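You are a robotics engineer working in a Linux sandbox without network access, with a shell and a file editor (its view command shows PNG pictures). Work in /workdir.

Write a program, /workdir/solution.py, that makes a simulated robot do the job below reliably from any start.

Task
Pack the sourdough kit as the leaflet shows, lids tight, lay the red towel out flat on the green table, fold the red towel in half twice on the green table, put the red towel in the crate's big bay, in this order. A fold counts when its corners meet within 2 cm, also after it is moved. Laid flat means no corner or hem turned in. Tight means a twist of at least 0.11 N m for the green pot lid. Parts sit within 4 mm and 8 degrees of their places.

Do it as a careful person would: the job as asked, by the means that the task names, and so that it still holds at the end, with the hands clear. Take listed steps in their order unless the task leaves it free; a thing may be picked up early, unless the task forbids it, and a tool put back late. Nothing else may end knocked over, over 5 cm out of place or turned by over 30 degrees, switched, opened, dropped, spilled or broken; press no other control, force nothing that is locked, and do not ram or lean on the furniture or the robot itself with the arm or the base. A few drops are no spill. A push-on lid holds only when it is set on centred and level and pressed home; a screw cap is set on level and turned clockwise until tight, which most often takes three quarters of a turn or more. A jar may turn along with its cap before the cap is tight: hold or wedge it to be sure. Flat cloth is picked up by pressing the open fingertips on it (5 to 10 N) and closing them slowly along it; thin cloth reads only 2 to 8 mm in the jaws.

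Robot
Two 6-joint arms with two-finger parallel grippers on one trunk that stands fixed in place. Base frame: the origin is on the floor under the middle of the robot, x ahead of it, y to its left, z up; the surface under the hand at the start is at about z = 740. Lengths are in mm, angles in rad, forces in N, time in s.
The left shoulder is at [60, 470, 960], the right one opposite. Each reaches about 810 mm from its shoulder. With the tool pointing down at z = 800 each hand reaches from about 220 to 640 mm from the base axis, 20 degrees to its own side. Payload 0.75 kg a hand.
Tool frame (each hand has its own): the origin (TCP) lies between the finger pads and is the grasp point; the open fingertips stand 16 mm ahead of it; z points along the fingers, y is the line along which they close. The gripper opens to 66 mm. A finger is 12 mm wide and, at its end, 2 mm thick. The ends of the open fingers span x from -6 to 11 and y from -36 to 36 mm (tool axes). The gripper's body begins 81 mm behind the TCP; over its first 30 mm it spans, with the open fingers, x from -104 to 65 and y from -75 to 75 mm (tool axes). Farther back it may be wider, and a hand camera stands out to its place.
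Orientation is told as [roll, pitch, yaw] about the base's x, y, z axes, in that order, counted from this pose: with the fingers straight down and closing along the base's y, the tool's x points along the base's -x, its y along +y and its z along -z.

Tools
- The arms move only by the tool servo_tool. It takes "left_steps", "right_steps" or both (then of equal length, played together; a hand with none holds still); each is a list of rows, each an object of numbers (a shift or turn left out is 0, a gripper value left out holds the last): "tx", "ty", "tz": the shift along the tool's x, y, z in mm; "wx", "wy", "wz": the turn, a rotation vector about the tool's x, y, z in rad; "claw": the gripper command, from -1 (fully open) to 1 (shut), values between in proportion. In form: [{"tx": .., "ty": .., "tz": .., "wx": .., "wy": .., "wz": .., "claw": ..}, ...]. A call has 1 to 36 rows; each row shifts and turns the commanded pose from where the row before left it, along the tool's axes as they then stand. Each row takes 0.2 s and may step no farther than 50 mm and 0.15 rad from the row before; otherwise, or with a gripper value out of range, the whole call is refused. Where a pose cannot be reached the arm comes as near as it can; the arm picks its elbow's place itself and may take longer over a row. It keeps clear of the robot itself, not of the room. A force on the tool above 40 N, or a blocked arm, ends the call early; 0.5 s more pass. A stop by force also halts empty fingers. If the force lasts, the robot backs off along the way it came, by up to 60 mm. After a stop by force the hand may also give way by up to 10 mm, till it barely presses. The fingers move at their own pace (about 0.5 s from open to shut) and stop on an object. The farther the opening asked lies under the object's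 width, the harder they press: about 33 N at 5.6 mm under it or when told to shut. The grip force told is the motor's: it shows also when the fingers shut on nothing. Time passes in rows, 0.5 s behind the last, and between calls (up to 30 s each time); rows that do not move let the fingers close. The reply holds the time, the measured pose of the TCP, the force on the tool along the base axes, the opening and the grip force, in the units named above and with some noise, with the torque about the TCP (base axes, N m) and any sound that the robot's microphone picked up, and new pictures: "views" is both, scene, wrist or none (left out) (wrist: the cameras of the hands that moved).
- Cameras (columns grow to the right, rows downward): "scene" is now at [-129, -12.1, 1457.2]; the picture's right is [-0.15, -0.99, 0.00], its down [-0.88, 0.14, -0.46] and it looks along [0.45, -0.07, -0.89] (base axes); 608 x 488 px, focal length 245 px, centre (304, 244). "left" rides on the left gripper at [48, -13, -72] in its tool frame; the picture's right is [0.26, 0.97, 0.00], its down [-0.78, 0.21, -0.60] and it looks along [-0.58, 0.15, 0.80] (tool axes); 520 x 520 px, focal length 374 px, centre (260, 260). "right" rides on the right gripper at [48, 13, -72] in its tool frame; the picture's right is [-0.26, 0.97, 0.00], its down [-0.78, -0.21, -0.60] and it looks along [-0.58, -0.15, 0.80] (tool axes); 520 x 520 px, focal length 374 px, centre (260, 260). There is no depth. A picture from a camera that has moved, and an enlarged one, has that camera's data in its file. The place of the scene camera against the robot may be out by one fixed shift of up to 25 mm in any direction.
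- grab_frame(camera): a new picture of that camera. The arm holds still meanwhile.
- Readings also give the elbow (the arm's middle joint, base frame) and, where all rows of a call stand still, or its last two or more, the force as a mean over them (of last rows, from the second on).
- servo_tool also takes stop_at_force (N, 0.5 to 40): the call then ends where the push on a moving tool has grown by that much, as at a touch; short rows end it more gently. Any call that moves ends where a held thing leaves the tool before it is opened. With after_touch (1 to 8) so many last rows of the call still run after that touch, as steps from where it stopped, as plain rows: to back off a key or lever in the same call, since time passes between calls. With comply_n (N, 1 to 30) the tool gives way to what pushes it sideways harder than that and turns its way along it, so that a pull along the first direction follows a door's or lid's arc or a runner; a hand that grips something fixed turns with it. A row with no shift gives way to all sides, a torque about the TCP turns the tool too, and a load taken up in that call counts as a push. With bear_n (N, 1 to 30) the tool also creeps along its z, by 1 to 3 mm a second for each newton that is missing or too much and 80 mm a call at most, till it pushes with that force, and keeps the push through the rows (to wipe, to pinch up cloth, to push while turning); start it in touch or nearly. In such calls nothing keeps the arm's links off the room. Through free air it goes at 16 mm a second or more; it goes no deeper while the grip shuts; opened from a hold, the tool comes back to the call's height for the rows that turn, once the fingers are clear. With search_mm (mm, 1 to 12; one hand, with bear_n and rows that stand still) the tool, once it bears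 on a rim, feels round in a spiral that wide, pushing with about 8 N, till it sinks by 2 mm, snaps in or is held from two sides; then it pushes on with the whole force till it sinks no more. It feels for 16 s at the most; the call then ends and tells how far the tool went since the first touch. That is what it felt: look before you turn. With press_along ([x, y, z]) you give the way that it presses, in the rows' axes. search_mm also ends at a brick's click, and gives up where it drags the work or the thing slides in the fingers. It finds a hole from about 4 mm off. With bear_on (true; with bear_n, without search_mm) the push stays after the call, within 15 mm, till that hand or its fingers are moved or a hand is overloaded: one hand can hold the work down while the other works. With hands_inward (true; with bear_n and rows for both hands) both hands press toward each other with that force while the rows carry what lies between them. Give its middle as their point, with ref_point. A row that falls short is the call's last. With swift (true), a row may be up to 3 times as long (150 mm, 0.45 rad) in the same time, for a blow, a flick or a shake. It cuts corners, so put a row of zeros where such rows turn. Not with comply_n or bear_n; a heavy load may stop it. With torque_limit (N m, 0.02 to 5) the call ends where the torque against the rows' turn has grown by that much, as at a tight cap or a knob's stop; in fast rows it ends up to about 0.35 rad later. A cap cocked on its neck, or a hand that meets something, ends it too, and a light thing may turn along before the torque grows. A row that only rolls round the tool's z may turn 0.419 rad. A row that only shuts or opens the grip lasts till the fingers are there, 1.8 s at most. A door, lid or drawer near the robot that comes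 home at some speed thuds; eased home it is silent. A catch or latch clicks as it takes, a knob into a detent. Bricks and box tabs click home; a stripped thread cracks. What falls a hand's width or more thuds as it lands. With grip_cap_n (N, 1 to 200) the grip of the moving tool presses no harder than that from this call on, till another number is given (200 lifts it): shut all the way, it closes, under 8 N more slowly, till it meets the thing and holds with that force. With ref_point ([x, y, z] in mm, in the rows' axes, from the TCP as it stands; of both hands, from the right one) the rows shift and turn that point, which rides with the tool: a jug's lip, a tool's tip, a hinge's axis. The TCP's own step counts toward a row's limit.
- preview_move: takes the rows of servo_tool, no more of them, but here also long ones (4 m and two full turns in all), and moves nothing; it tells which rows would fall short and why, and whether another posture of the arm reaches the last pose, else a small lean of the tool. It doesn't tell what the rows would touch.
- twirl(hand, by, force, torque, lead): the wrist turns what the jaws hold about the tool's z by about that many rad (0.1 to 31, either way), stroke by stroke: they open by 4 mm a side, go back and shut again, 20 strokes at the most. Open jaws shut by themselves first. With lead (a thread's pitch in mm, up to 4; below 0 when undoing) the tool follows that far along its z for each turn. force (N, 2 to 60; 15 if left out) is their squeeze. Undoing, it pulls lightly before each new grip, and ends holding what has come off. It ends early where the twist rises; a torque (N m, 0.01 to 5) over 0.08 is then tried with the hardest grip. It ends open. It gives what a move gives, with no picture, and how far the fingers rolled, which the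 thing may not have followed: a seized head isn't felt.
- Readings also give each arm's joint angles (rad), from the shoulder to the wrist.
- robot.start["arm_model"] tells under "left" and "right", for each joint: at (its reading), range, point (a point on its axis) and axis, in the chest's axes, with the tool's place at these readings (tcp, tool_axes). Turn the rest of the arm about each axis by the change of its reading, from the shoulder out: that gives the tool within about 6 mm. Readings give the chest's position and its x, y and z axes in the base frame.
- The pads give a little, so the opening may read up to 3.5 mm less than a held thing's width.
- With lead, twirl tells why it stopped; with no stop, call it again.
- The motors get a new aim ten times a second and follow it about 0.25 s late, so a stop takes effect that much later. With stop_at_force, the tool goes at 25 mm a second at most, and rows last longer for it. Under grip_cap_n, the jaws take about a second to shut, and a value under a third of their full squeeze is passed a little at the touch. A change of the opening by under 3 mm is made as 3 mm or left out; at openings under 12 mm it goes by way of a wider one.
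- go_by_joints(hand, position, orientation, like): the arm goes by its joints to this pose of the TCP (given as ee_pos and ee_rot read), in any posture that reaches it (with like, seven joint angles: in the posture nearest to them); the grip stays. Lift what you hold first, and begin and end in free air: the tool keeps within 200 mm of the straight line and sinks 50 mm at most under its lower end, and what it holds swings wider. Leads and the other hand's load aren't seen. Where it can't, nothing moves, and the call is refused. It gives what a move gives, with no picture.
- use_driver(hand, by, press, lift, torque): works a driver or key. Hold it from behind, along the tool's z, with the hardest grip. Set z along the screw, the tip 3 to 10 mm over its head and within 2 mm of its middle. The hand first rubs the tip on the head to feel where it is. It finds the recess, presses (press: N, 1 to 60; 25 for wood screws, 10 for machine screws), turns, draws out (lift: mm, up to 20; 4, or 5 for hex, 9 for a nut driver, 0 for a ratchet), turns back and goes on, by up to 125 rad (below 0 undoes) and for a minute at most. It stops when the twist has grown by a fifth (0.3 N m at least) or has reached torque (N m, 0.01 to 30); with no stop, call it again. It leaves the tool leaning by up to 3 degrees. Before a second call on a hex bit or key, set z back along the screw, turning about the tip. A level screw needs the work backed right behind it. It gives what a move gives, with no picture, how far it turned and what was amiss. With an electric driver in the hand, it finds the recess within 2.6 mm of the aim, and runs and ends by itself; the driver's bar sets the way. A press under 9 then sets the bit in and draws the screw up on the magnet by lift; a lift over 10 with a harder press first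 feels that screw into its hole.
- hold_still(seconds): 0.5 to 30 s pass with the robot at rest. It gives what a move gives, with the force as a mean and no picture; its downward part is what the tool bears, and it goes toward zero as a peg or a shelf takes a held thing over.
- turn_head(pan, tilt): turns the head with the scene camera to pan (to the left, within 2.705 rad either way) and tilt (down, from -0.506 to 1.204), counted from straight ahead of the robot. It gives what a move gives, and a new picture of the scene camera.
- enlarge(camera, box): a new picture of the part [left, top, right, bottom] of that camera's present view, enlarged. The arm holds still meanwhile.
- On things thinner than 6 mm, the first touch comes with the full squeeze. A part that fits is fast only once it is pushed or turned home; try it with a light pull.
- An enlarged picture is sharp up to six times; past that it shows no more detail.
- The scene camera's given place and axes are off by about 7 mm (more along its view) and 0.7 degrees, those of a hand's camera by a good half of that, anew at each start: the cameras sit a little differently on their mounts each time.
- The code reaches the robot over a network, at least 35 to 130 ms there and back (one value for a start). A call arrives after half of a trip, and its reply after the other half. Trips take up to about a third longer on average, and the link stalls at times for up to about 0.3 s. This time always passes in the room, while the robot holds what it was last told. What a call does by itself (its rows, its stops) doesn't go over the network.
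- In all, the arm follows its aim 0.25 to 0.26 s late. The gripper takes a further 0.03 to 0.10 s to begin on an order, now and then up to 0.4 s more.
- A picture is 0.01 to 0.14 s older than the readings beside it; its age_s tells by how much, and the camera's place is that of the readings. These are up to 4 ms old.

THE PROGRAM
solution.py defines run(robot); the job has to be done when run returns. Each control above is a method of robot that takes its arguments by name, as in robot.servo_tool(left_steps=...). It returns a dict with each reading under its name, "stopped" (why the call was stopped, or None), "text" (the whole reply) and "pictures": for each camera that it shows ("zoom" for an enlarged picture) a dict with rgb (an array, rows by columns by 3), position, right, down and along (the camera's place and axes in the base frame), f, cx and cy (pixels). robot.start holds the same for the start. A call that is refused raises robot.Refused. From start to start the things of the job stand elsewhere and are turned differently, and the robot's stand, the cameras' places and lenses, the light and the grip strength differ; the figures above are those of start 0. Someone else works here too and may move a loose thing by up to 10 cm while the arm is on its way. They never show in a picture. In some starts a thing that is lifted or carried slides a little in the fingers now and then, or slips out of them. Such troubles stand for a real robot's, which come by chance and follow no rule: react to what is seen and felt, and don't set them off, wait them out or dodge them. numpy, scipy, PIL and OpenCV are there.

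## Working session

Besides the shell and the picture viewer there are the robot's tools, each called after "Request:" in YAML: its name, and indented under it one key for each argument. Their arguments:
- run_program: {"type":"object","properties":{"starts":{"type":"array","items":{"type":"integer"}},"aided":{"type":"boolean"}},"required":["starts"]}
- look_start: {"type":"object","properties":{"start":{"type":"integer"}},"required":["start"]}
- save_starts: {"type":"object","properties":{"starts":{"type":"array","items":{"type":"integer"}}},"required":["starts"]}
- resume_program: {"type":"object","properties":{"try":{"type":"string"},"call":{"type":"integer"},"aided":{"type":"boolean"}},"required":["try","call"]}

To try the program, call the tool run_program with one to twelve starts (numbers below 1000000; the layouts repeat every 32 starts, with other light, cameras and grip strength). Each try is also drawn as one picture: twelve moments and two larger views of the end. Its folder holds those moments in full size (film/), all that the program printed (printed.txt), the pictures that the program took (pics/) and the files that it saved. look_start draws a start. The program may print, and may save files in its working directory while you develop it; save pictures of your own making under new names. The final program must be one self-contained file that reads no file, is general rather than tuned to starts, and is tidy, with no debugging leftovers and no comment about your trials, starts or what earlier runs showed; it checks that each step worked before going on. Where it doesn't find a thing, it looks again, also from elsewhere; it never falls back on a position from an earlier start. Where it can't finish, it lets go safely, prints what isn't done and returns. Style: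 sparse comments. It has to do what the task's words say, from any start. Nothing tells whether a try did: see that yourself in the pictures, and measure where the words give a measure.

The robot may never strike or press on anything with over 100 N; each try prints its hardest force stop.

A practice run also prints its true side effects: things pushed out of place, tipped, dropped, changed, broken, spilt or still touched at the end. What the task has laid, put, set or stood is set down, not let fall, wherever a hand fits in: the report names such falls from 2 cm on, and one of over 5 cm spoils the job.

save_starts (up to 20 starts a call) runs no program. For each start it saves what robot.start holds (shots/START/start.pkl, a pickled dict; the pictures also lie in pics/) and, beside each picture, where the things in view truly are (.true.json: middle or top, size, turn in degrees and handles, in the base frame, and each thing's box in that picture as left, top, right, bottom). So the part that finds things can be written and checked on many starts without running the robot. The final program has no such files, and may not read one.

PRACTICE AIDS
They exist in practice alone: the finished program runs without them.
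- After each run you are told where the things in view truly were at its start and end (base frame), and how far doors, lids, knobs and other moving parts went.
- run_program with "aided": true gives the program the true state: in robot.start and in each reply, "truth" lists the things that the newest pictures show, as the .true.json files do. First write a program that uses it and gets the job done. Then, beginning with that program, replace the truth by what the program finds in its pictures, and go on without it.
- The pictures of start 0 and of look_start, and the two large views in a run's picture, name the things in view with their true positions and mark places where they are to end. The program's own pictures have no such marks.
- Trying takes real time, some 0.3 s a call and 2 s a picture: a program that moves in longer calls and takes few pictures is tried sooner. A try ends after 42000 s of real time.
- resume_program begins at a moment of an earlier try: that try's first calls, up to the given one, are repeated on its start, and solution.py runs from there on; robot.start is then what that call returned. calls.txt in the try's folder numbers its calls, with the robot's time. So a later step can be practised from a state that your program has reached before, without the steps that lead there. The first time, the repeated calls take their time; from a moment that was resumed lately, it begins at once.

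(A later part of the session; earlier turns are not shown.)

```bash
cd /workdir; cat src/60_kit.py | sed -n 1,290p
```

```text
# ---------------------------------------------------------------- packing the kit

CRATE_CORNERS = np.array([[-126, -195, 0], [126, -195, 0], [126, 195, 0], [-126, 195, 0.0]])
CRATE_BASE = CRATE_CORNERS * (0.45, 0.6, 0) - 25 * Y  # what has to stay over the table
LEANS = 0, 10, 20, 27, 34, 40, 46
HOLE_DEPTH = Crate.DECK - Crate.FLOOR
ASIDE = np.array([-0.4, 1, 0])  # the way out of the towel's lane


def holding(part, lean):
    """The pose of a part in the tool frame when the tool leans that many degrees from its axis."""
    height = max(part.height - 20, 27.5) if part.height > 20 else 7 + lean / 30 if part.is_round else 13
    R = downward(0, lean * DEG)
    return inverse(pose(height * Z - R @ PAD, R))


def holding_blade(lean):
    """The same for the standing scraper, held by one end; below 0 the hand's camera is on top."""
    R = downward(np.pi * (lean < 0), lean * DEG)
    return inverse(pose([-28, 0, 46] - R @ PAD, R))


def holding_flat(lean, end):
    """The same for the scraper lying flat, held by its long edges near one end."""
    R = spin(-np.pi / 2 * X) @ downward(np.pi * (lean * end > 0), lean * DEG)
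    return inverse(pose([18 * end, abs(lean) / 8 - 1.8, 30] - R @ TIP, R))


def dragged(C, point, by):
    """Where a crate at C comes to when it is dragged a short way by a point of it."""
    centre = carry(C, -30 * Y)
    lever = np.cross(Z, carry(C, point) - centre) / 160
    shift = np.linalg.solve(np.eye(3) + np.outer(lever, lever), by)
    return pose(centre + shift, spin(lever @ shift / 160 * Z)) @ pose(-centre) @ C


class Packer:
    def __init__(self, rig, scene):
        self.rig, self.scene = rig, scene

    def seat(self, part):
        return self.scene.crate.T @ part.seat

    def relief(self, part):
        """What is in the way of the hand that moves this part."""
        return Relief(self.scene, part, *[pot for pot, lid in zip(self.scene.pots, self.scene.lids) if lid is part])

    def holds(self, part, source, target):
        if part is self.scene.rest:
            return [holding(part, lean) @ turn for lean in range(-36, 46, 9) for turn in (pose(), HALF_TURN)]
        if part is self.scene.scraper:
            return ([holding_blade(lean) for lean in (43, -38)] if tilt(source) < 1 else
                    [holding_flat(lean, end) for lean in range(-35, 46, 10) for end in (1, -1)])
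        if target[2, 3] > TABLE + 4 and tilt(target) < 1:
            return [holding(part, lean) for lean in LEANS[:1 if part is self.scene.lids[0] else 4] if tilt(source) < 1]
        leans = LEANS if tilt(source) < 1 else np.outer((38, 46, 54, 62, 75, 90, 105, 120, 135), (1, -1)).ravel()
        return [holding(part, lean) for lean in leans]

    def transfer(self, relief, arm, part, *places):
        """The cost and the hold of the arm's best way to take the part at the first place and bring it to the last."""
        best = np.inf, None
        for hold in self.holds(part, places[0], places[-1]):
            cost = 0
            for place, play in zip(places, (22, 10)):
                if cost < best[0]:
                    effort, T = relief.best_pose(arm, part, place, hold, play)
                    cost += effort if T is None or part is self.scene.scraper else effort + 20 * (np.pi - tilt(T))
            best = min(best, (cost, hold), key=first)
        return best

    def free_spots(self, relief, room, count=40):
        """Free places on the table, those first that both arms reach best."""
        free = (relief.heights < TABLE + 1) & self.scene.on_table(GRID, 10)
        space = ndimage.distance_transform_edt(free)[::4, ::4] * CELL
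        spots, space = GRID[::4, ::4][space > room], space[space > room]
        beyond = [np.maximum(norm((spots - arm.shoulder)[:, :2], axis=1) - 570, 0) for arm in self.rig.arms]
        spots = spots[np.argsort(beyond[0] + 1.3 * beyond[1] - 2 * np.minimum(space, room + 25))]
        for _ in range(count):
            if len(spots):
                yield standing(spots[0])
                spots = spots[norm(spots - spots[0], axis=1) > 30]

    def waypoints(self, relief, part):
        """Places on the table from which the part is better off, each with the cost of going on from there."""
        right, fallen = self.rig.right, tilt(part.T) > 1
        for spot in itertools.chain(self.free_spots(relief, part.radius + 14, 25), self.free_spots(relief, part.radius + 4, 25)):
            onward = self.transfer(relief, right, part, spot, self.seat(part))[0]
            distance, now = (norm((T[:3, 3] - right.shoulder)[:2]) for T in (spot, part.T))
            if fallen or norm(spot[:3, 3] - part.foot) > 30 and (onward < np.inf or distance < now - 40):
                yield (onward if onward < np.inf else max(distance - 400, 150)), spot
        for spot in self.free_spots(relief, part.height / 2 + 22, 25 * fallen):
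            for arm in self.rig.arms:
                yield 250, part.posed(spot[:3, 3] + part.radius * Z, arm.radial(spot[:3, 3]) - np.pi / 2, True)

    def next_hop(self, part):
        """The arm, the hold and the place (None for its seat) of the part's next move."""
        relief, right = self.relief(part), self.rig.right
        best, tried = (*self.transfer(relief, right, part, part.T, self.seat(part)), right, None), 0
        for onward, spot in self.waypoints(relief, part):
            if best[0] < 45 + 8 * tried:
                break
            for arm in self.rig.arms:
                effort, hold = self.transfer(relief, arm, part, part.T, spot)
                best = min(best, (35 + effort + onward, hold, arm, spot), key=first)
                tried += hold is not None
        _, hold, arm, spot = best
        if hold is None:
            raise Trouble(f'no hand can take the {part.name}')
        log('hop', part.name, part.foot, arm.side, 'lean %.0f' % (180 - tilt(hold) / DEG), 'to', spot if spot is None else spot[:3, 3], 'cost %.0f' % best[0])  #DBG
        return arm, hold, spot

    def take(self, arm, part, hold):
        """Picks the part up, unless the hand's camera shows it to lie otherwise; tells which."""
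        before = part.T
        T = None if hold is None else self.relief(part).best_pose(arm, part, part.T, hold, 22)[1]
        if T is None:
            raise Trouble(f'the {part.name} cannot be reached')
        rise = max(part.top + 14 - carry(T, TIP)[2], 24)
        self.rig.park([other for other in self.rig.arms if other is not arm])
        arm.grip(part.girth(hold) + 22)
        Relief(self.scene).travel({arm: shifted(T, rise * Z)})
        self.scene.sight(arm, part)
        change = gap(before, settled(before, part.T) if part.is_round else part.T)
        if norm(change[:3]) > 7 or norm(change[3:]) > 0.25:
            return False
        T = nudged(before, change) @ inverse(before) @ T
        truth(part)  #DBG
        arm.go(shifted(T, (rise - 6) * Z), shifted(T, 14 * Z), speed=70)
        if arm.lower(shifted(T, -2 * Z) if part.top - carry(T, TIP)[2] < 5 else T, stride=5, push=8) > 5:
            raise Trouble(f'the fingers do not pass the {part.name}')
        if arm.miss(T)[2] < -2.5:
            arm.go(T, speed=20, rest=1)
        log('taking', part.name, arm.miss(T))  #DBG
        self.clasp(arm, part)
        arm.go(shifted(T, 18 * Z), speed=50)
        arm.check_load()
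        return True

    def clasp(self, arm, part):
        hold = inverse(arm.tool) @ part.T
        girth, middle = part.girth(hold), carry(hold, part.height / 2 * Z)
        arm.grip(girth + 9)
        arm.grip(0, 3)
        log('took', part.name, arm.width)  #DBG
        if not max(girth - 6, 1) < arm.width < girth + 3:
            raise Trouble(f'the fingers missed the {part.name}')
        if not part.is_round:
            across = hold[:3, np.abs(hold[1, :3]).argmax()]
            hold = pose(middle, spin(np.cross(across, np.sign(across[1]) * Y))) @ pose(-middle) @ hold
        arm.load, arm.hold, part.was_held = part, shifted(hold, -middle[1] * Y), True

    def release(self, arm, away=40 * Z):
        if arm.load:
            arm.load.T = arm.tool @ arm.hold
        arm.load = None
        arm.grip(min(arm.width + 11, OPEN), 2)
        arm.go(shifted(arm.tool, away), speed=120)

    def over_spot(self, relief, arm, spot):
        """The cost and the tool pose of having the load just over the spot, even if the fingertips stand out below it."""
        return relief.best_pose(arm, arm.load, shifted(spot, 8 * Z), arm.hold, 8)

    def put_down(self, arm, spot):
        part = arm.load
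        relief = Relief(self.scene, part)
        T = self.over_spot(relief, arm, spot)[1]
        if T is None:
            raise Trouble(f'no room to set the {part.name} down')
        relief.travel({arm: shifted(T, 8 * Z)})
        self.scene.sight(arm)
        spot = settled(T @ arm.hold, spot)
        T = spot @ inverse(arm.hold)
        arm.go(shifted(T, 7 * Z), speed=50)
        arm.lower(shifted(T, -2 * Z), arm.hold[:3, 3], stride=4, push=5)
        log('put', part.name, arm.miss(T))  #DBG
        self.release(arm)
        truth(part)  #DBG
        part.T = spot

    def over_seat(self, arm, height):
        """Brings the held part over its seat and looks at both; returns the tool pose that seats it."""
        part, crate = arm.load, self.scene.crate
        for _ in range(4):
            relief, before = self.relief(part), crate.T
            T = relief.best_pose(arm, part, self.seat(part), arm.hold, 8)[1]
            if T is None:
                raise Trouble(f'the seat of the {part.name} cannot be reached')
            if norm(arm.miss(T)[:2]) < 15:
                arm.go(shifted(arm.tool, (height - arm.miss(T)[2]) * Z), shifted(T, height * Z), speed=70, rest=2)
                arm.check_load()
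            else:
                Relief(self.scene, part).travel({arm: shifted(T, height * Z)})
            if self.scene.sight(arm, crate)[crate] < 0.5:
                self.scene.follow_moved_crate()
            elif norm(self.seat(part)[:3, 3] - carry(before, part.seat[:3, 3])) < 8:
                truth(part)  #DBG
                return crate.T @ inverse(before) @ T
        raise Trouble('the crate keeps moving')

    def insert(self, arm):
        """Lowers the held pot, brush or lid into its seat."""
        part = arm.load
        depth = 11 if part in self.scene.lids else HOLE_DEPTH
        for attempt in range(9):
            T = self.over_seat(arm, depth + 22)
            T = settled(T @ arm.hold, self.seat(part)) @ inverse(arm.hold)
            goal = shifted(T, 1.4 * (attempt % 4 > 0) * heading(2.3 * attempt + 0.6) - 2 * Z)
            arm.go(shifted(goal, (depth + 15) * Z), speed=50)
            left = arm.lower(goal, arm.hold[:3, 3], push=5.5, gate=depth + 3.5) - 2
            log('inserted', part.name, attempt, '%.1f' % left)  #DBG
            seated(self, part)  #DBG
            arm.check_load()
            if left < depth - 4:
                return
        raise Trouble(f'the {part.name} does not go into its seat')

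    def push(self, arm, forces):
        """Presses down ever harder till a lid snaps on; tells whether it did."""
        start = arm.aim = arm.tool
        for force in forces:
            if 'snap' in self.rig.sounds or not arm.press(force, start):
                break
            log('  press', force, arm.miss(start), self.rig.reply['right_ft_force'])  #DBG
            if arm.miss(start)[2] < -5:
                break
        arm.press(0, arm.tool)
        return 'snap' in self.rig.sounds

    def press_lid(self, arm):
        """Presses the lid home, first as it is held, then with the shut fingertips."""
        part = arm.load
        snapped = self.push(arm, (8, 14, 20))
        seated(self, part)  #DBG
        self.release(arm, 32 * Z)
        if not snapped:
            arm.grip(0)
            T = shifted(arm.tool, carry(self.seat(part), part.height * Z) - carry(arm.tool, TIP))
            arm.go(shifted(T, 12 * Z), speed=50)
            arm.lower(T, push=4)
            snapped = self.push(arm, (14, 20, 25, 30, 34))
            seated(self, part)  #DBG
            arm.go(shifted(T, 40 * Z), speed=120)
        if not snapped:
            raise Trouble(f'the {part.name} does not snap on')

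    def regrip_lid(self, arm, part):
        """Takes the lid on its pot anew, with the hand upright and turned back."""
        arm.grip(OPEN)
        arm.go(shifted(arm.tool, 20 * Z), speed=80)
        arm.roll(-2.6 - arm.angles[5], 0.35)
        R = downward(bearing(-arm.tool[:3, 0]))
        T = pose(self.seat(part)[:3, 3] + 9 * Z - R @ (1, 0, PAD[2]), R)
        arm.go(shifted(T, 14 * Z), speed=60)
        arm.lower(T, stride=4, push=12)
        log('  regrasp', arm.miss(T))  #DBG
        arm.grip(0, 3)

    def screw_lid(self, arm):
        """Turns the lid on, bearing down so that the pot turns along only once the lid is tight."""
        part, twists, tight = arm.load, [], False
        for force in (12, 15, 18, 21, 24):
            if twists or tilt(arm.tool) < 176 * DEG or arm.angles[5] > 2:
                self.regrip_lid(arm, part)
            start = arm.aim = arm.tool
            arm.press(force, start)
            while arm.angles[5] < 2.3 and not tight:
                twists.append(abs(arm.roll(0.42)['right_ft_torque'][2]))
                log('  turn %.2f' % arm.angles[5], arm.miss(start, 0 * Z), twists[-1], arm.width, [(t['yaw'], t['foot_top_z'][0], t['tilt']) for t in map(DBG['truth'].get, ('green pot lid', 'starter pot')) if t])  #DBG
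                tight = len(twists) > 12 and min(twists[-3:]) > np.percentile(twists, 35) + 0.14
            arm.aim = arm.tool
            arm.press(0, arm.tool)
            if tight:
                break
        self.release(arm)
        if not tight:
            raise Trouble(f'the {part.name} does not come tight')

    def blade_hold(self):
        """The cost and the hold of the right hand's best way to put the scraper into its slot."""
        part = self.scene.scraper
        return self.transfer(self.relief(part), self.rig.right, part, self.seat(part))

    def hand_over(self, giver, taker, hold):
        """The hands meet over the middle of the table, and the taker grips the scraper's free end."""
        part, relief = giver.load, self.relief(giver.load)
        hold = max((hold, hold @ HALF_TURN), key=lambda hold: norm(gap(inverse(hold), inverse(giver.hold))[:3]))
        R = Rotation.align_vectors([[0, -arm.sign, -1.1] for arm in (giver, taker)], [giver.hold[2, :3], hold[2, :3]])[0]
        place = pose([390, 0, TABLE], R.as_matrix())
        place[2, 3] += max(relief.depths(carry(place, next(part.corners())))[-1] + 25, 80)
        relief.travel({giver: place @ inverse(giver.hold)})
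```

```bash
cd /workdir; cat src/60_kit.py | sed -n 290,530p
```

```text
        relief.travel({giver: place @ inverse(giver.hold)})
        self.scene.check_blade(giver)
        T = part.T @ inverse(hold)
        taker.grip(34)
        relief.travel({taker: T @ pose(-70 * Z)})
        giver.check_load()
        taker.go(T @ pose(-25 * Z), speed=70)
        taker.go(T, speed=40, rest=1)
        log('handover', taker.miss(T), giver.strain(giver.tool), taker.strain(T))  #DBG
        part.T = giver.tool @ giver.hold
        self.clasp(taker, part)
        self.release(giver, -70 * giver.tool[:3, 2])
        self.scene.check_blade(taker)
        self.rig.park([giver])

    def pass_scraper(self):
        """Brings the scraper by way of the left hand into the right; tells whether it lay where it was expected."""
        part, left, right = self.scene.scraper, self.rig.left, self.rig.right
        _, hold, arm = min(((*self.transfer(self.relief(part), arm, part, part.T), arm) for arm in self.rig.arms), key=first)
        if not self.take(arm, part, hold):
            return False
        if arm is right:
            self.hand_over(right, left, holding_blade(43))
        self.hand_over(left, right, self.blade_hold()[1])
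        return True

    def slot_in(self, arm):
        """Sets the scraper into the slot at a slant, the corner under the fingers first."""
        part, in_view = arm.load, arm.tool
        for aside in (0, 0, 1, -1, 0, 1.8, -1.8, .5, -.5, 0):
            self.over_seat(arm, HOLE_DEPTH + 30)
            seen = self.scene.check_blade(arm)
            seat = self.seat(part)
            T = (seat if seat[:3, 0] @ part.T[:3, 0] > 0 else seat @ HALF_TURN) @ inverse(arm.hold)
            ahead = unit(T[:3, 2] * (1, 1, 0))
            across = np.cross(ahead, Z)
            point = carry(inverse(T), seat[:3, 3] - 40 * ahead)
            goal = shifted(slanted(T, point), 3 * ahead + aside * across + (HOLE_DEPTH - 5) * Z)
            arm.go(shifted(goal, 20 * Z), speed=50)
            left = arm.lower(goal, point, gate=9)
            log('corner', aside, '%.1f' % left)  #DBG
            if left < 2 and arm.lower(shifted(slanted(T, point), 1.5 * Z), point) < 3:
                arm.go(shifted(T, 2 * Z), speed=20, touching=True)
                return
            seated(self, part)  #DBG
            if not seen:
                Relief(self.scene, part).travel({arm: in_view})
                self.scene.check_blade(arm)
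        raise Trouble('the scraper does not go into its slot')

    def feel_blade(self, arm):
        """Shuts the fingers just over the slot, where they meet the scraper only if it stands askew."""
        part = arm.load
        self.release(arm)
        T = shifted(arm.tool, carry(self.seat(part), (part.height + 7.5) * Z) - arm.tip)
        arm.go(shifted(T, 14 * Z), speed=60)
        arm.lower(T, push=12)
        arm.grip(0, 2)
        askew = arm.width > 1
        log('felt', arm.miss(T), arm.width)  #DBG
        self.release(arm)
        if askew:
            raise Trouble('the scraper stands askew in its slot')

    def reach_gap(self, C):
        """How far the holes of a crate at C lie outside the right arm's easy reach."""
        holes = norm((carry(C, [(x, y, 0) for x, y, _ in Crate.HOLES]) - self.rig.right.shoulder)[:, :2], axis=1)
        return max(holes[0] - 555, holes.max() - 580, 290 - holes.min(), 0)

    def shortfall(self, C):
        """The same, and how awkwardly the slot lies: pointing at the shoulder, or leaving the hand no room by the plate."""
        slot = carry(C, Crate.SLOT)
        askew, crowded = abs(C[:3, 1] @ heading(self.rig.right.radial(slot))), PLATE[0] + 30 + 180 * abs(C[0, 0]) - slot[0]
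        return self.reach_gap(C) + (120 * max(0.55 - askew, 0) + max(crowded, 0)) * (self.scene.scraper not in self.scene.packed)

    def crate_is_handy(self):
        return self.reach_gap(self.scene.crate.T) < 12 and (self.scene.scraper in self.scene.packed or self.blade_hold()[0] < 32)

    def plan_drag(self, shortfall, base):
        """The tool poses of the drag by a wall that best makes up the crate's shortfall and keeps its base on the table."""
        scene, arm = self.scene, self.rig.right
        relief, whole = Relief(scene, scene.crate, *scene.packed), Relief(scene, scene.crate)
        rim = np.vstack([line(a, b, Z, 10)[:, 0] for a, b in zip(CRATE_CORNERS, np.roll(CRATE_CORNERS, 1, 0))])
        walls = [(x, 192.5, 0) for x in (-85, -40, 0, 40, 85)] + [(x, y, 90) for x in (-123.5, 123.5) for y in (-30, 20, 90, 155)]
        room = max(relief.depths(carry(scene.crate.T, rim) + Z)[1], 0)
        options = []
        for (x, y, yaw), half in itertools.product(walls, (0, 180)):
            grasp = pose((x, y, 26), downward((yaw + half) * DEG)) @ pose(-PAD)
            effort = whole.cost(arm, scene.crate.T @ grasp, hand_points(34))
            for way in map(heading, np.arange(0, 360, 20) * DEG) if effort < np.inf else ():
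                C, path = scene.crate.T, [scene.crate.T @ grasp]
                for distance in range(15, 230, 15):
                    C = dragged(C, (x, y, 0), 15 * way)
                    path = path + [C @ grasp]
                    if (not scene.on_table(carry(C, base)).all() or arm.strain(path[-1]) > 0.8
                            or relief.depths(carry(C, rim) + Z)[1] > room):
                        break
                    pushed = way @ unit(carry(C, -30 * Y) - path[-1][:3, 3])
                    options.append((effort / 2 + distance * (1.3 + 0.3 * pushed) + 6 * shortfall(dragged(C, (x, y, 0), -12 * way)), path))
        if not options:
            raise Trouble('the crate cannot be drawn nearer')
        return min(options, key=first)[1]

    def drag_crate(self, shortfall, base=0.9 * CRATE_CORNERS):
        scene, arm, crate = self.scene, self.rig.right, self.scene.crate
        path, before = self.plan_drag(shortfall, base), crate.T
        log('drag', path[0][:3, 3], tw(gap(path[0], path[-1])), shortfall(crate.T), shortfall(path[-1] @ inverse(path[0]) @ crate.T), 'crate to', (path[-1] @ inverse(path[0]) @ crate.T)[:3, 3])  #DBG
        arm.grip(34)
        Relief(scene).travel({arm: shifted(path[0], 40 * Z)})
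        if scene.sight(arm, crate)[crate] < 0.3 or norm(crate.foot - before[:3, 3]) > 10:
            raise Trouble('the crate is no longer where it was')
        path = [crate.T @ inverse(before) @ T for T in path]
        arm.go(shifted(path[0], 12 * Z), speed=70)
        if arm.lower(path[0], stride=5, push=8) > 6:
            raise Trouble('the fingers do not pass the wall of the crate')
        arm.grip(0, 3)
        self.rig.follow({arm: path + [shifted(path[-1], (path[-1] - path[-2])[:3, 3] / 3)]}, touching=True)
        log('drawn', arm.miss(path[-1]), arm.width, self.rig.reply['right_ft_force'])  #DBG
        arm.go(arm.tool, touching=True)
        arm.grip(20)
        self.release(arm)

    def place_crate(self, places, within):
        """Drags the crate till it stands at one of these places, each given by x, y and yaw."""
        def shortfall(C):
            beyond = max(norm((carry(C, Crate.BAY) - self.rig.right.shoulder)[:2]) - 540, 0)
            return beyond + np.hypot(norm(goals[:, :2] - C[:2, 3], axis=1), 230 * wrap(goals[:, 2] - bearing(C[:3, 0]))).min()

        goals = np.array([place for place in places if self.scene.on_table(carry(standing(place, place[2]), CRATE_BASE), 8).all()])
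        for tolerance in range(within, within + 26, 2):
            if shortfall(self.scene.crate.T) < tolerance:
                return
            try:
                self.drag_crate(shortfall, CRATE_BASE)
            except Trouble:
                log('TROUBLE', _sys.exc_info()[1])  #DBG
                self.let_go()
            self.scene.survey()
            truth(self.scene.crate)  #DBG
        raise Trouble('the crate does not go where it is needed')

    def push_crate_aside(self):
        """Makes room for the towel, with the bay toward it and within reach."""
        limit = max(self.scene.table.foot[1] - 245, -210)
        self.place_crate([(x, y - carry(standing((0, 0), yaw), CRATE_CORNERS)[:, 1].max(), yaw)
                          for x in range(455, 560, 15) for y in limit - np.arange(0, 70, 15) for yaw in np.arange(-9, 28, 3) * DEG], 18)

    def move_rest(self, places, is_done):
        rest, arm = self.scene.rest, self.rig.left
        for _ in range(6):
            if rest.T is None or is_done(rest.T):
                return
            try:
                relief = self.relief(rest)
                options = [(*self.transfer(relief, arm, rest, rest.T, place), place) for place in places]
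                _, hold, place = min(options, key=lambda option: option[0] - option[2][:3, 3] @ ASIDE)
                if self.take(arm, rest, hold):
                    self.put_down(arm, place)
            except Trouble:
                log('TROUBLE', _sys.exc_info()[1])  #DBG
                self.let_go()
            self.scene.survey()
            truth(rest)  #DBG
        raise Trouble('the scraper rest cannot be moved')

    def set_rest_aside(self):
        """Takes the scraper's rest out of the towel's way."""
        near, left, _ = carry(self.scene.table.T, [-350, 600, 0])
        corner = np.array([max(near + 55, 295), min(left - 32, 500), TABLE])
        places = [standing(corner + (x, -22 * abs(np.sin(yaw)), 0), yaw) for x in (0, 70, 140) for yaw in np.arange(8) * np.pi / 4]
        self.move_rest(places, lambda T: T[:3, 3] @ ASIDE > min(corner @ ASIDE - 30, 240))

    def put_rest_back(self):
        home = self.scene.home
        self.move_rest([home], lambda T: norm(gap(home, T)[:3]) < 15 and norm(gap(home, T)[3:]) < 10 * DEG)

    def fetch(self, part):
        """Gets the part into the right hand, by way of the table where one hand cannot do it."""
        for _ in range(8):
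            if part is self.scene.scraper:
                if self.pass_scraper():
                    return
                continue
            arm, hold, spot = self.next_hop(part)
            if self.take(arm, part, hold):
                if spot is None:
                    return
                self.put_down(arm, spot)
        raise Trouble(f'the {part.name} cannot be brought to its seat')

    def advance(self, part):
        arm, lids = self.rig.right, self.scene.lids
        if part is self.scene.scraper:
            self.fetch(part)
            self.slot_in(arm)
            self.feel_blade(arm)
        elif part in lids or norm(part.foot - self.seat(part)[:3, 3]) > 4:
            self.fetch(part)
            self.rig.sounds = ''
            self.insert(arm)
            finish = self.screw_lid if part is lids[0] else self.press_lid if part in lids else self.release
            finish(arm)
        log('DONE', part.name)  #DBG
        seated(self, part)  #DBG
        self.scene.packed.append(part)
        self.scene.follow_crate()

    def let_go(self):
        """Sets down whatever the hands hold, and lifts them clear."""
        for arm in sorted(self.rig.arms, key=lambda arm: bool(arm.load)):
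            if arm.load:
                relief = Relief(self.scene, arm.load)
                spots = list(self.free_spots(relief, arm.load.radius + 14))
                spots += [arm.load.posed(spot[:3, 3] + arm.load.width / 2 * Z, yaw, True) for spot in spots for yaw in range(6)]
                with contextlib.suppress(Trouble, ValueError):
                    self.put_down(arm, min(spots, key=lambda T: self.over_spot(relief, arm, T)[0] + 99 * tilt(T)))
            if arm.load or arm.tool[2, 3] < 860:
                self.release(arm)
            self.rig.park([arm])

    def pack(self):
        scene, drags = self.scene, 0
        for _ in range(len(scene.parts) + 20):
            part = next((part for part in scene.parts if part not in scene.packed), None)
            if part is None:
                return
            try:
                scene.search()
                if part.T is None:
                    raise Trouble(f'the {part.name} is nowhere to be seen')
                if drags < 5 and not self.crate_is_handy():
                    drags += 1
                    self.drag_crate(self.shortfall)
                else:
                    self.advance(part)
            except Trouble:
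                log('TROUBLE', _sys.exc_info()[1])  #DBG
                self.let_go()
            scene.survey(part)
            truth(part); truth(scene.crate)  #DBG
        raise Trouble('not packed: ' + ', '.join(part.name for part in scene.parts if part not in scene.packed))
```

```bash
cd /workdir; ls runs | tail -60; ls -d runs/src_*; ls runs/055_start136
```

```text
038_start94
039_start12
039_start15
039_start16
039_start17
039_start18
039_start2
039_start3
039_start5
039_start6
039_start7
039_start8
039_start9
040_start2
041_start2
042_start2
043_start2
044_start2
045_start2
046_start2
047_start2
048_start101
048_start105
048_start108
048_start112
048_start114
048_start117
048_start119
048_start123
048_start125
048_start127
048_start96
048_start98
049_start2
050_start2
051_start2
052_start2
053_start2
054_start2
055_start130
055_start133
055_start136
055_start139
055_start142
055_start145
055_start148
055_start151
055_start154
055_start157
055_start160
055_start163
final_055.py
src_031
src_032
src_035
src_037
src_038
src_039
src_048
src_055
runs/src_031
runs/src_032
runs/src_035
runs/src_037
runs/src_038
runs/src_039
runs/src_048
runs/src_055
calls.txt
film.png
printed.txt
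solution.py
```

```bash
cd /workdir; diff runs/src_048/70_towel.py src/70_towel.py; diff runs/src_048/75_fold.py src/75_fold.py; ls runs/048_start101 | head -20; ls runs/048_start101 | wc -l; grep -h -A3 -B6 "^fold1\| fold1" runs/048_start101/out.txt | cut -c1-400 | head -50; ls dev | tr '\n' ' '
```

```text
140c140
<         return (self.measures(LONG, SHORT / 2 - 5, 10) and self.flaw() < 16 and not self.ears()[1:3].any()
---
>         return (self.measures(LONG, SHORT / 2 - 7, 10) and self.flaw() < 16 and not self.ears()[1:3].any()
504c504
<         while self.rig.reply['time_s'] < deadline and setbacks < 5:
---
>         while time.time() < deadline and setbacks < 5:
554c554
<         drape = self.halve(Drape(self.hands, (SHORT - GAPE) / 2, gape=38, stride=8), [3, 1], (18, 18), 2.5)
---
>         drape = self.halve(Drape(self.hands, (SHORT - GAPE) / 2, gape=38, stride=8), [3, 1], (18, 18), 6.5)
567c567
<         self.halve(drape, [2, 0], (24, 12), 5)
---
>         self.halve(drape, [2, 0], (24, 12), 7)
569c569
<         drape.fling(np.array([self.origin[0] + 42, 40, TABLE]))
---
>         drape.fling(np.array([self.origin[0] + 48, 40, TABLE]))
575c575
<         if not (both_layers and outline.is_quartered(11) and outline.notch() < 21):
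---
>         if not (both_layers and outline.is_quartered(11) and outline.flaw() < 15 and outline.notch() < 27):
582c582
<         while past < 196:
---
>         while past < 203:
585c585
<             axle = axle + 14 * heading(angle) * (abs(turn) < 0.3)
---
>             axle = axle + min(14, 205 - past) * heading(angle) * (abs(turn) < 0.3)
592,593c592,593
<     def tow(self, arm, outline, facing, lean, inside):
<         """Pinches the middle of the crease that faces about that way, and tows the towel into the bay.
---
>     def take_crease(self, arm, outline, facing, inside):
>         """Pinches the middle of the crease that faces about that way; returns the way it faces and the hand's axes.
595c595
<         The inner fingertip lands that far inside the crease; the lean takes the outer one down to the table."""
---
>         The inner fingertip lands that far inside the crease; a lean takes the outer one down to the table."""
598,600c598,600
<         R, gape = spin(lean * DEG * np.cross(Z, way)) @ downward(bearing(way) + np.pi / 2), inside + 19
<         T = reaching(arm, middle - inside * way - 12 * Z, R, 0, bearing(way) + np.pi / 2, 0.8)
<         T = shifted(T, gape / 2 * way)
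---
>         R, gape = spin(12 * DEG * np.cross(Z, way)) @ downward(bearing(way) + np.pi / 2), inside + 16
>         outward = max(np.cross(way, (Z, -Z)), key=heading(arm.radial(middle)).dot)
>         T = shifted(reaching(arm, middle - inside * way - 12 * Z, R, 0, bearing(outward), 0.8), gape / 2 * way)
603a604,606
>         return way, R
> 
>     def tow(self, arm, way, R):
610c613
<         for lean, inside in ((8, 31), (7, 36), (5, 42), (8, 33), (4, 46), (7, 38)):
---
>         for inside in (37, 37, 42, 34, 40, 37):
619c622
<                 self.tow(arm, outline, facing, lean, inside)
---
>                 self.tow(arm, *self.take_crease(arm, outline, facing, inside))
calls.txt
ck_0663_packed.pkl
ck_0757_aside.pkl
ck_0924_flat.pkl
ck_0957_fold1.pkl
ck_0991_aside.pkl
ck_1234_flat.pkl
ck_1276_aside.pkl
d0010_survey.jpg
d0022_left.jpg
d0022_right.jpg
d0029_survey.jpg
d0032_right.jpg
d0049_survey.jpg
d0052_left.jpg
d0061_blade.jpg
d0070_blade.jpg
d0073_right.jpg
d0074_blade.jpg
d0110_survey.jpg
325
941 1246s   CLOTH laid [[442, 350, 748], [433, 343, 748], [601, -12, 742], [607, -9, 742]] 0.5 764.0 {}
949 1257s   look area 0.491 flaw 3.3 [399.1 168.4 394.1 174.2] [[454, -80], [606, -7], [446, 352], [286, 281]] [([445, 353], 89), ([288, 281], 88), ([455, -83], 84), ([605, -8], 88)]
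949 1257s   CLOTH  [[442, 350, 748], [433, 343, 748], [601, -12, 742], [607, -9, 742]] 0.51 756.0 {}
953 1267s   smoothed [('right', array([ 16.6, -18.1,   3.3]), 62.2), ('left', array([ 1.2, 28.8,  0.1]), 62.4)]
957 1274s   look area 0.488 flaw 4.6 [398.6 170.  385.7 175.1] [[453, -81], [604, -4], [448, 347], [286, 280]] [([446, 349], 92), ([290, 280], 88), ([456, -83], 84), ([604, -5], 86)]
957 1274s   CLOTH  [[446, 347, 746], [437, 341, 746], [600, -9, 742], [606, -7, 742]] 0.5 755.0 {}
957 1274s fold1 [33 32 33 34 30 34 32 34 34 34 35 31 35 35] [False False False False] True
957 1274s CHECKPOINT fold1
959 1274s   look area 0.489 flaw 4.7 [399.1 170.3 386.3 175.3] [[453, -81], [605, -4], [449, 348], [287, 281]] [([447, 350], 92), ([290, 281], 88), ([455, -83], 83), ([605, -5], 86)]
959 1274s   CLOTH  [[446, 347, 746], [437, 341, 746], [600, -9, 742], [606, -7, 742]] 0.5 755.0 {}
964 1284s   moved True [('left', array([ 1.5,  0.1, -1.8]), 50.3, 16, [1.8, -0.1, 0.6]), ('right', array([-0.6,  3.1,  1.4]), 49.8, 33, [-4.3, -10.7, 2.6])]
--
1251 1811s   CLOTH laid [[553, -18, 741], [596, -1, 752], [438, 352, 744], [434, 346, 742]] 0.49 763.0 {}
1259 1822s   look area 0.482 flaw 6.5 [397.9 163.3 392.3 175.6] [[457, -77], [603, -3], [445, 355], [285, 281]] [([438, 354], 91), ([286, 283], 88), ([459, -78], 86), ([603, -3], 76)]
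1259 1822s   CLOTH  [[553, -18, 741], [595, -1, 752], [438, 352, 744], [434, 346, 742]] 0.5 762.0 {}
1263 1830s   smoothed [('left', array([-2.3, 31.3,  0. ]), 62.4)]
1267 1835s   look area 0.482 flaw 6.8 [397.5 164.1 392.  175.3] [[457, -77], [603, -3], [445, 355], [286, 281]] [([440, 354], 87), ([286, 282], 88), ([458, -78], 85), ([603, -3], 74)]
1267 1835s   CLOTH  [[553, -18, 741], [595, -1, 752], [439, 352, 744], [436, 346, 742]] 0.5 762.0 {}
1267 1835s fold1 [21 18 25 23 29 32 30 33 33 33 33 33 33 33] [False False False False] False
1267 1835s TOWEL TROUBLE the first fold is uneven
1276 1840s   find scraper rest [0.9, 0.79]
1276 1840s CHECKPOINT aside
70_towel_021.py 75_fold_026.py an1.py base0.py cal_1.pkl cal_11.pkl chain.py col0.py corners.pkl crate0.py crate1.py dbg.py e.py err0.pkl err5.pkl f1.npy fin0.py geo0.py h1.py h2.py h3.py h4.py holds.pkl ident.py idx.pkl kin0.py kmock.py lib.py m17.py mock.py outl.pkl packed.pkl plan_pic.py replay.py src_027 src_028 src_030b state.py t1.py t10.py t100.py t101.py t102.py t103.py t104.py t105.py t106.py t107.py t108.py t109.py t11.py t110.py t111.py t112.py t113.py t114.py t12.py t120.py t121.py t122.py t123.py t13.py t130.py t131.py t14.py t15.py t16.py t17.py t18.py t19.py t2.py t20.py t21.py t22.py t23.py t24.py t25.py t26.py t27.py t28.py t29.py t3.py t30.py t31.py t32.py t33.py t34.py t35.py t36.py t37.py t38.py t4.py t40.py t41.py t42.py t43.py t44.py t45.py t46.py t47.py t48.py t49.py t5.py t50.py t51.py t52.py t53.py t54.py t55.py t56.py t57.py t58.py t59.py t6.py t60.py t61.py t62.py t63.py t64.py t65.py t66.py t67.py t68.py t7.py t70.py t71.py t72.py t73.py t74.py t75.py t76.py t77.py t78.py t8.py t80.py t81.py t82.py t83.py t84.py t85.py t86.py t87.py t88.py t89.py t9.py t90.py t91.py t92.py t93.py t94.py t95.py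 t96.py t97.py t98.py t99.py tl.py tm.py trails.pkl v49.pkl vis0.py vv.py x1.py x10.py x11.py x12.py x13.py x14.py x15.py x16.py x17.py x18.py x19.py x2.py x20.py x2_028.py x3.py x4.py x5.py x6.py x7.py x8.py x9.py x9b.py 
```

```bash
cd /workdir; cat src/50_scene.py
```

```text
# ---------------------------------------------------------------- what is on the table

POTS = (('green', 52, 62), ('yellow', 47, 56), ('purple', 42, 50), ('blue', 37, 44))
CELL = 4.0
GRID = np.stack(np.meshgrid(np.arange(140, 1080, CELL), np.arange(-920, 800, CELL), TABLE, indexing='ij'), -1)[:, :, 0]
STILL = spread(.4, .4, 0, 0, 0, .1)
LOOSE = spread(12, 12, 0, 0, 0, 8)
HALF_TURN = pose(R=spin(np.pi * Z))


def disk(radius):
    return cv2.getStructuringElement(cv2.MORPH_ELLIPSE, (2 * radius + 1,) * 2)


def morph(mask, operation, radius):
    return cv2.morphologyEx(np.uint8(mask), operation, disk(radius)) > 0


def cells(points):
    return np.clip(np.rint((points[..., :2] - GRID[0, 0, :2]) / CELL), 0, np.array(GRID.shape[:2]) - 1).astype(np.int32)


def footprint(points):
    hull = cv2.convexHull(cells(points)[:, ::-1].copy())
    return cv2.fillConvexPoly(np.zeros(GRID.shape[:2], np.float32), hull, 1.0)


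class Scene:
    """The things on the table, as last seen."""

    def __init__(self, rig):
        self.rig = rig
        self.table, self.crate = Table(), Crate()
        self.pots, self.lids = [], []
        for (tint, width, height), (x, y, _) in zip(POTS, Crate.HOLES):
            r = width / 2
            self.pots.append(Thing(tint + ' pot', tint, [drum(r + .1, .4, height - 14), drum(r - 2.6, 20, height - 1.3)],
                                   [((0, 0, height), r - 4.6)], pose([x, y, Crate.FLOOR])))
            self.lids.append(Thing(tint + ' lid', tint, [drum(r + .85, 0, 14.5)],
                                   seat=pose([x, y, Crate.FLOOR + height - 11])))
        self.brush = Thing('brush', 'wood', [drum(18.3, .4, 22), drum(19, 22, 31.5), drum(12.5, 42, 53.5)],
                           seat=pose([*Crate.HOLES[4][:2], Crate.FLOOR]))
        self.scraper = Thing('scraper', 'white', [block((-40, -2, 0), (40, 2, 60))],
                             seat=pose(Crate.SLOT + Crate.FLOOR * Z))
        self.rest = Thing('scraper rest', 'wood', [block((-40, -20, 0), (40, 20, 6)), block((-36, -7, 6), (36, 7, 18))])
        self.rest.width, self.rest.turns = 14, 1
        self.parts = [self.scraper, self.brush] + self.pots + self.lids
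        self.packed = []
        self.towel = self.leaflet = self.home = None

    @property
    def known(self):
        return [thing for thing in [self.crate, self.rest] + self.parts if thing.T is not None]

    def on_table(self, points, margin=0.0):
        return (np.abs(carry(inverse(self.table.T), points)[..., :2]) < self.table.solids[0][1][:2] - margin).all(-1)

    def overview(self):
        low, high, _ = self.table.solids[0]
        corners = [[x, y, z] for x, z in ((low[0] - 15, 0), (high[0], 45)) for y in (low[1] - 20, high[1] + 20)]
        return self.rig.overview(carry(self.table.T, corners), 1080)

    def find_table(self, pan, nod):
        """Finds the table and the crate, and from their edges the scene camera's true pose."""
        self.rig.face(pan, nod)
        head = self.rig.head
        patches = blobs(morph(sample(head.tint('table'), head.project(GRID)) > 0.5, cv2.MORPH_OPEN, 3), 10000)
        if not patches:
            raise Trouble('the green table is not in view')
        low, high = np.percentile(GRID[patches[0]], (0.5, 99.5), axis=0)
        self.table.T = standing([high[0] - 345, (low[1] + high[1]) / 2])
        view = self.overview()
        doubt, free = spread(1, 1, 20, 1.5, 1.5, 1.5), spread(80, 80, 0, 0, 0, 0)
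        align(view, {self.table: free}, (), doubt, (40, 30, 20, 10, 6, 3), head.T)
        self.find_crate(view)
        align(view, {self.table: free, self.crate: LOOSE}, [self.crate], doubt, (4, 2, 2), head.T)
        head.T = view.T
        return view

    def best_place(self, view, thing, guesses, reach=24):
        """Tries the guessed poses and leaves the thing at the best; returns how well it fits there."""
        options = []
        others = self.known
        for thing.T in guesses:
            score, shift = match(view, [(thing.tint, trace(view, thing, others))], reach)
            middle = thing.middle
            options.append((score, shifted(thing.T, view.onto(view.project(middle) + shift, middle[2]) - middle)))
        fits = []
        for score, thing.T in sorted(options, key=lambda option: -option[0])[:4]:
            found = align(view, {thing: LOOSE}, others)[0][thing]
            if thing is self.crate:
                fits.append(((score + found) / 2, thing.T))
            else:
                found = align(view, {thing: LOOSE}, others, reaches=(2, 2), any_edge=True)[0][thing]
                fits.append(((score + 3 * found) / 4 * overlap(view, thing, others), thing.T))
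        score, thing.T = max(fits, key=first, default=(0, None))
        return score

    def find_crate(self, view):
        warm = (np.abs(view.chroma - np.float32([.28, -.42])) < (.21, .32)).all(2).astype(np.float32)
        plan = (sample(warm, view.project(GRID + 18 * Z)) > 0.5) & self.on_table(GRID)
        guesses = []
        for patch in blobs(morph(ndimage.binary_fill_holes(plan), cv2.MORPH_OPEN, 4), 2000)[:1]:
            centre, (a, b), angle = cv2.minAreaRect(np.float32(GRID[patch][:, :2]))
            guesses = [standing(centre, (angle + 90 * (a > b) + half + more) * DEG)
                       for half in (0, 180) for more in (-4, -2, 0, 2, 4)]
        if self.crate.T is not None:
            guesses.append(self.crate.T)
        if self.best_place(view, self.crate, guesses) < 0.35:
            raise Trouble('the crate is not in view')
        self.follow_crate()

    def follow_crate(self):
        for part in self.packed:
            part.T = self.crate.T @ part.seat

    def ground(self, point):
        """The height of what lies under the point."""
        x, y, _ = carry(inverse(self.crate.T), point)
        if abs(x) < 126 and abs(y) < 195:
            return TABLE + (Crate.DECK if y < -65 else Crate.FLOOR)
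        return TABLE + 3 * (self.towel[tuple(cells(point))] > 30)

    def postures(self, view, part, pixel, fallen):
        """The poses in which the part may stand or lie where that pixel shows it."""
        rise = part.width / 2 if fallen else part.height / 2 + 6 * (part is self.scraper and not part.was_held)
        z = TABLE + Crate.DECK
        for _ in range(2):
            z = min(z, self.ground(view.onto(pixel, z + rise)))
        middle = view.onto(pixel, z + rise)
        if not self.on_table(middle) or any(norm(other.middle - middle) < 30 for other in self.known
                                            if other.tint == part.tint and other is not self.crate):
            return []
        yaws = range(-180, 0, 15) if not part.is_round else range(0, 360, 20) if fallen else [0]
        return [part.posed(middle, yaw * DEG, fallen) for yaw in yaws]

    def find_on_crate(self, view, part, around, reach):
        """Wood on wood shows by its edges alone. Leaves the part at its best place around that point; returns the fit."""
        view, fits = copy.copy(view), []
        view.clear = view.clear.copy()
        for pixel in np.vstack([trace(view, thing)[1] for thing in [self.crate] + self.packed if thing is not part]):
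            cv2.circle(view.clear, np.int32(pixel).tolist(), 5, 0, -1)
        places = GRID[norm(GRID - around, axis=2) < reach]
        places[:, 2] = [self.ground(place) for place in places]
        shifts = places[places[:, 2] > TABLE + 4] - around
        for fallen in (False, True)[:2 * (len(shifts) > 0)]:
            middle = around + (part.width if fallen else part.height) / 2 * Z
            poses = [part.posed(middle, yaw * DEG, fallen) for yaw in range(0, 1 + 359 * fallen, 15)]
            for part.T in faint_places(view, part, poses, shifts)[:4]:
                fits.append((align(view, {part: LOOSE}, reaches=(6, 4, 2, 2), any_edge=True)[0][part] - 0.05 * fallen, part.T))
        log('  on crate', [round(float(o[0]), 2) for o in fits])  #DBG
        score, part.T = max(fits, key=first, default=(0, None))
        return score

    def find_part(self, view, part, pixels=None, trust=0.1):
        """Looks for the part where it was, and standing or lying at the pixels or at any patch of its tint; returns the fit."""
        options = [({'wood': 0.48, 'white': 0.33}.get(part.tint, 0.24), None)]
        region = (carry(self.crate.T, -60 * Y), 280) if pixels is None else (part.middle, 70)
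        if pixels is None:
            marked = morph(view.tint(part.tint) > 0.5, cv2.MORPH_OPEN, 1)
            sizes, centres = cv2.connectedComponentsWithStats(np.uint8(marked))[2:]
            pixels = centres[(sizes[:, 4] > 120) & (sizes[:, 4] < 15000)]
        if part.T is not None:
            options.append((self.best_place(view, part, [part.T], 30) + trust, part.T))
        for fallen in (False, True)[:1 + (part.height > 20)]:
            part.T = None
            guesses = [T for pixel in pixels for T in self.postures(view, part, pixel, fallen)]
            if part.was_held and part in self.parts and not fallen:
                guesses.append(self.crate.T @ part.seat)
            options.append((self.best_place(view, part, guesses) - fallen * (0.04 if part.was_held else 0.15), part.T))
        if part is self.brush and part.was_held and max(options, key=first)[1] is None:
            options.append((self.find_on_crate(view, part, *region), part.T))
        log('  find', part.name, [round(float(o[0]), 2) for o in options[1:]])  #DBG
        score, part.T = max(options, key=first)
        return score

    def find_rest(self, view):
        """Its home is where it last stood with the scraper in it."""
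        blade, before = self.scraper.T, self.rest.T
        if blade is not None and not self.scraper.was_held and tilt(blade) < 0.5:
            self.rest.T = self.home = shifted(blade, -6 * Z)
        elif before is not None:
            self.find_part(view, self.rest)
            found = before if self.rest.T is None else self.rest.T
            self.rest.T = found if found[:3, 0] @ before[:3, 0] > 0 else found @ HALF_TURN

    def find_clutter(self, view):
        """Estimates the heights of the towel and of the leaflet, which leans away from its foot."""
        inside = self.on_table(GRID, 12)
        self.towel = np.zeros(GRID.shape[:2], np.float32)
        red = (sample(view.tint('red'), view.project(GRID + 12 * Z)) > 0.5) & inside
        for patch in blobs(morph(red, cv2.MORPH_CLOSE, 4), 300):
            self.towel[patch] = np.minimum(15 + 1.5 * CELL * ndimage.distance_transform_edt(patch), 60)[patch]
        self.leaflet = np.zeros_like(self.towel)
        white = (sample(view.tint('white'), view.project(GRID)) > 0.5) & inside
        for patch in blobs(morph(morph(white, cv2.MORPH_CLOSE, 1), cv2.MORPH_OPEN, 2), 1200):
            behind = np.cumsum(footprint(GRID[patch]), axis=0) * CELL
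            self.leaflet = np.maximum(self.leaflet, np.minimum(2.8 * behind, 280), dtype=np.float32)

    def check_seat(self, view, part):
        """Takes a part off the packed ones if it clearly lies somewhere else."""
        is_clear = self.find_part(view, part, trust=0.35) > 0.52
        if is_clear and norm(part.middle - carry(self.crate.T @ part.seat, part.height / 2 * Z)) > 35:
            log('UNPACKED', part.name)  #DBG
            self.packed.remove(part)
        self.follow_crate()

    def look_around(self):
        """A picture of the table that shows the crate, with the head turned anew if need be."""
        if self.table.T is not None:
            with contextlib.suppress(Trouble):
                view = self.overview()
                self.find_crate(view)
                return view
        for pan, nod in ((0.0, 0.85), (-0.25, 0.95), (0.25, 0.75)):
            with contextlib.suppress(Trouble):
                return self.find_table(pan, nod)
        raise Trouble('the green table with the crate is nowhere to be seen')

    def survey(self, handled=None):
        """Looks at the whole table with the arms out of the way."""
        self.rig.park()
        view = self.look_around()
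        self.find_clutter(view)
        if handled in self.packed:
            self.check_seat(view, handled)
        wanted = [part for part in self.pots + self.lids + [self.brush, self.scraper] if part not in self.packed]
        for part in wanted:
            self.find_part(view, part)
        align(view, {part: LOOSE for part in wanted if part.T is not None}, self.known)
        self.find_rest(view)
        show('survey', view, self.known + [self.table], self.known)  #DBG

    def search(self):
        """Looks for the parts that the scene camera misses through the hands' cameras."""
        for (x, y), arm in itertools.product(((300, 330), (270, 60), (480, 220), (480, 520)), self.rig.arms):
            missing = [part for part in self.parts if part.T is None]
            if not missing:
                return
            spot = np.array([x, arm.sign * y, 1030])
            self.rig.park([other for other in self.rig.arms if other is not arm])
            arm.go(reaching(arm, spot, downward(arm.radial(spot))), rest=2)
            view = arm.picture()
            Fingers(arm.width).mask(view)
            view.T = arm.tool @ arm.mount
            for part in missing:
                self.find_part(view, part)
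            show('search', view, self.known, self.known)  #DBG

    def sight(self, arm, target=None, view=None):
        """Looks through the hand's camera: places what it holds and the target, and learns the arm's errors.

        Returns the share of each thing's outline that was seen."""
        view = view or arm.picture()
        view.T = arm.mount
        Fingers(arm.width).mask(view)
        held = self.check_hold(arm, view) if arm.load and arm.load.is_round else 0
        expected, slopes = arm.camera_model()
        doubt = slopes @ arm.doubt @ slopes.T + spread(.3, .3, .3, .08, .08, .08)
        others = self.known
        marks = [thing for thing in others if all(a.load is not thing for a in self.rig.arms)]
        view.T, reaches = expected, (6, 4, 2.5, 2)
        if np.trace(doubt[3:, 3:]) > (0.8 * DEG) ** 2 or np.trace(doubt[:3, :3]) > 4 ** 2:
            aim(view, marks, others, 88, range(-9, 10, 3))
            aim(view, marks, others, 16, range(-2, 3))
            reaches = (20, 14, 10, 8) + reaches
        elif target is self.crate or target is self.rest:
            self.best_place(view, target, [target.T], 30)
        elif target is not None:
            self.find_part(view, target, [view.project(target.middle)])
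            if target.T is None:
                show('lost', view)  #DBG
                raise Trouble(f'the {target.name} is no longer where it was')
        loose = {thing: LOOSE if thing is target else spread(1.5, 1.5, 1, 1, 1, .1) if thing in self.packed else STILL
                 for thing in marks}
        found, left = align(view, {**loose, self.table: spread(.4, .4, .3, 0, 0, .03)}, others, doubt, reaches, expected)
        change = gap(expected, view.T)
        if max(found.values()) > 0.6 and change @ np.linalg.solve(doubt, change) < 40:
            gain = arm.doubt @ slopes.T @ np.linalg.inv(doubt)
            arm.errors += gain @ change
            arm.doubt -= gain @ (doubt - left) @ gain.T
            arm.doubt[6:9, 6:9] += 0.02 * np.eye(3)
        log('  sight', arm.side, tw(change), 'chi %.1f' % (change @ np.linalg.solve(doubt, change)), 'held %.2f' % held, {t.name: round(float(f), 1) for t, f in found.items() if f > 0 or t is target})  #DBG
        if arm.load:
            arm.load.T, found[arm.load] = arm.tool @ arm.hold, held
        if target is not None:
            seen = arm.tool @ arm.mount @ inverse(view.T) @ target.T
            target.T = shifted(target.T, (seen[:3, 3] - target.foot) * (1, 1, 0))
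        show(arm.side, view, others + [self.table], others)  #DBG
        self.follow_crate()
        return found

    def check_hold(self, arm, view):
        """Finds how a round part sits in the fingers, where it may have slid or pivoted."""
        part, fits = arm.load, []
        pivoted = [pose(PAD, spin(angle * DEG * Y)) @ pose(-PAD) @ arm.hold for angle in range(-24, 25, 3)]
        for poses in ([arm.hold], pivoted):
            slide(view, part, poses, np.array([[x, 0, z] for x in range(-8, 9) for z in range(-8, 11)]))
            found = align(view, {part: spread(2, 1, 2, 2, 3, 1)}, reaches=(7, 5, 3, 2, 2), any_edge=True)[0][part]
            fits.append((found, part.T))
        found, hold = max(fits, key=first)
        part.T = hold; log('  hold', part.name, '%.2f' % found, tw(gap(arm.hold, part.T)), '%.2f %.2f' % (fits[0][0], fits[1][0])); show('hold', view, [part])  #DBG
        if found > 0.6:
            arm.hold = hold
        part.T = arm.tool @ arm.hold
        return found

    def follow_moved_crate(self):
        """Finds the crate again near its last place, while an arm may hide some of it."""
        guesses = [self.crate.T @ pose(R=spin(angle * DEG * Z)) for angle in range(-30, 31, 3)]
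        if self.best_place(self.overview(), self.crate, guesses, 120) < 0.3:
            raise Trouble('the crate is not in view')
        self.follow_crate()

    def check_blade(self, arm):
        """Finds from the scene camera how the scraper sits in the fingers; tells whether enough of it shows."""
        part, fits = arm.load, []
        part.T = arm.tool @ arm.hold
        view = self.rig.overview(part.middle + [[-20, -20, -20], [20, 20, 20]], 1400)
        axes = np.kron(np.eye(2), part.T[:3, :3])
        for angle in range(-30, 31, 10):
            part.T = arm.tool @ pose(PAD, spin(angle * DEG * Y)) @ pose(-PAD) @ arm.hold
            found = align(view, {part: axes @ spread(6, .3, 6, .1, 8, .1) @ axes.T}, reaches=(20, 14, 9, 6, 4, 2.5))[0][part]
            fits.append((found - abs(angle) / 250, inverse(arm.tool) @ part.T))
        found, hold = max(fits, key=first)
        part.T = arm.tool @ hold; log('  blade', '%.2f' % found, tw(gap(arm.hold, hold))); show('blade', view, [part])  #DBG
        if found > 0.35:
            arm.hold = hold
        part.T = arm.tool @ arm.hold
        truth(part)  #DBG
        return found > 0.35

    def calibrate(self):
        """Shows each hand's camera the things on its side from several poses."""
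        parts = np.mean([part.foot for part in self.parts if part.T is not None], 0)
        marks = {self.rig.left: parts, self.rig.right: carry(self.crate.T, -80 * Y)}
        stations = []
        for turn, lean, back, z in ((0, 0, 150, 1010), (-60, 0, 120, 930), (0, 28, 190, 920), (60, 0, 120, 930)):
            goals = {}
            for arm, mark in marks.items():
                yaw = arm.radial(mark) + turn * DEG
                spot = (mark - back * heading(yaw) - arm.shoulder)[:2]
                spot = arm.shoulder[:2] + unit(spot) * np.clip(norm(spot), 240 + 3 * lean, 430)
                goals[arm] = pose([*spot, z], downward(bearing(mark[:2] - spot + 40 * heading(yaw)[:2]), lean * DEG))
            self.rig.go(goals, rest=2)
            stations.append((self.rig.reply, {arm: arm.picture() for arm in marks}))
        for arm in marks:
            arm.find_mount([views[arm] for _, views in stations])
        for self.rig.reply, views in stations:
            for arm, view in views.items():
                self.sight(arm, view=view)
        self.recentre()

    def recentre(self):
        """A shift that both arms seem to have is the scene camera's."""
        offset = np.mean([arm.errors[6:9] for arm in self.rig.arms], 0) * (1, 1, 0)
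        for arm in self.rig.arms:
            arm.errors[6:9] -= offset
        for thing in [self.rig.head, self.table] + self.known:
            thing.T = shifted(thing.T, -offset)
        self.survey()
        gauge(self)  #DBG
```

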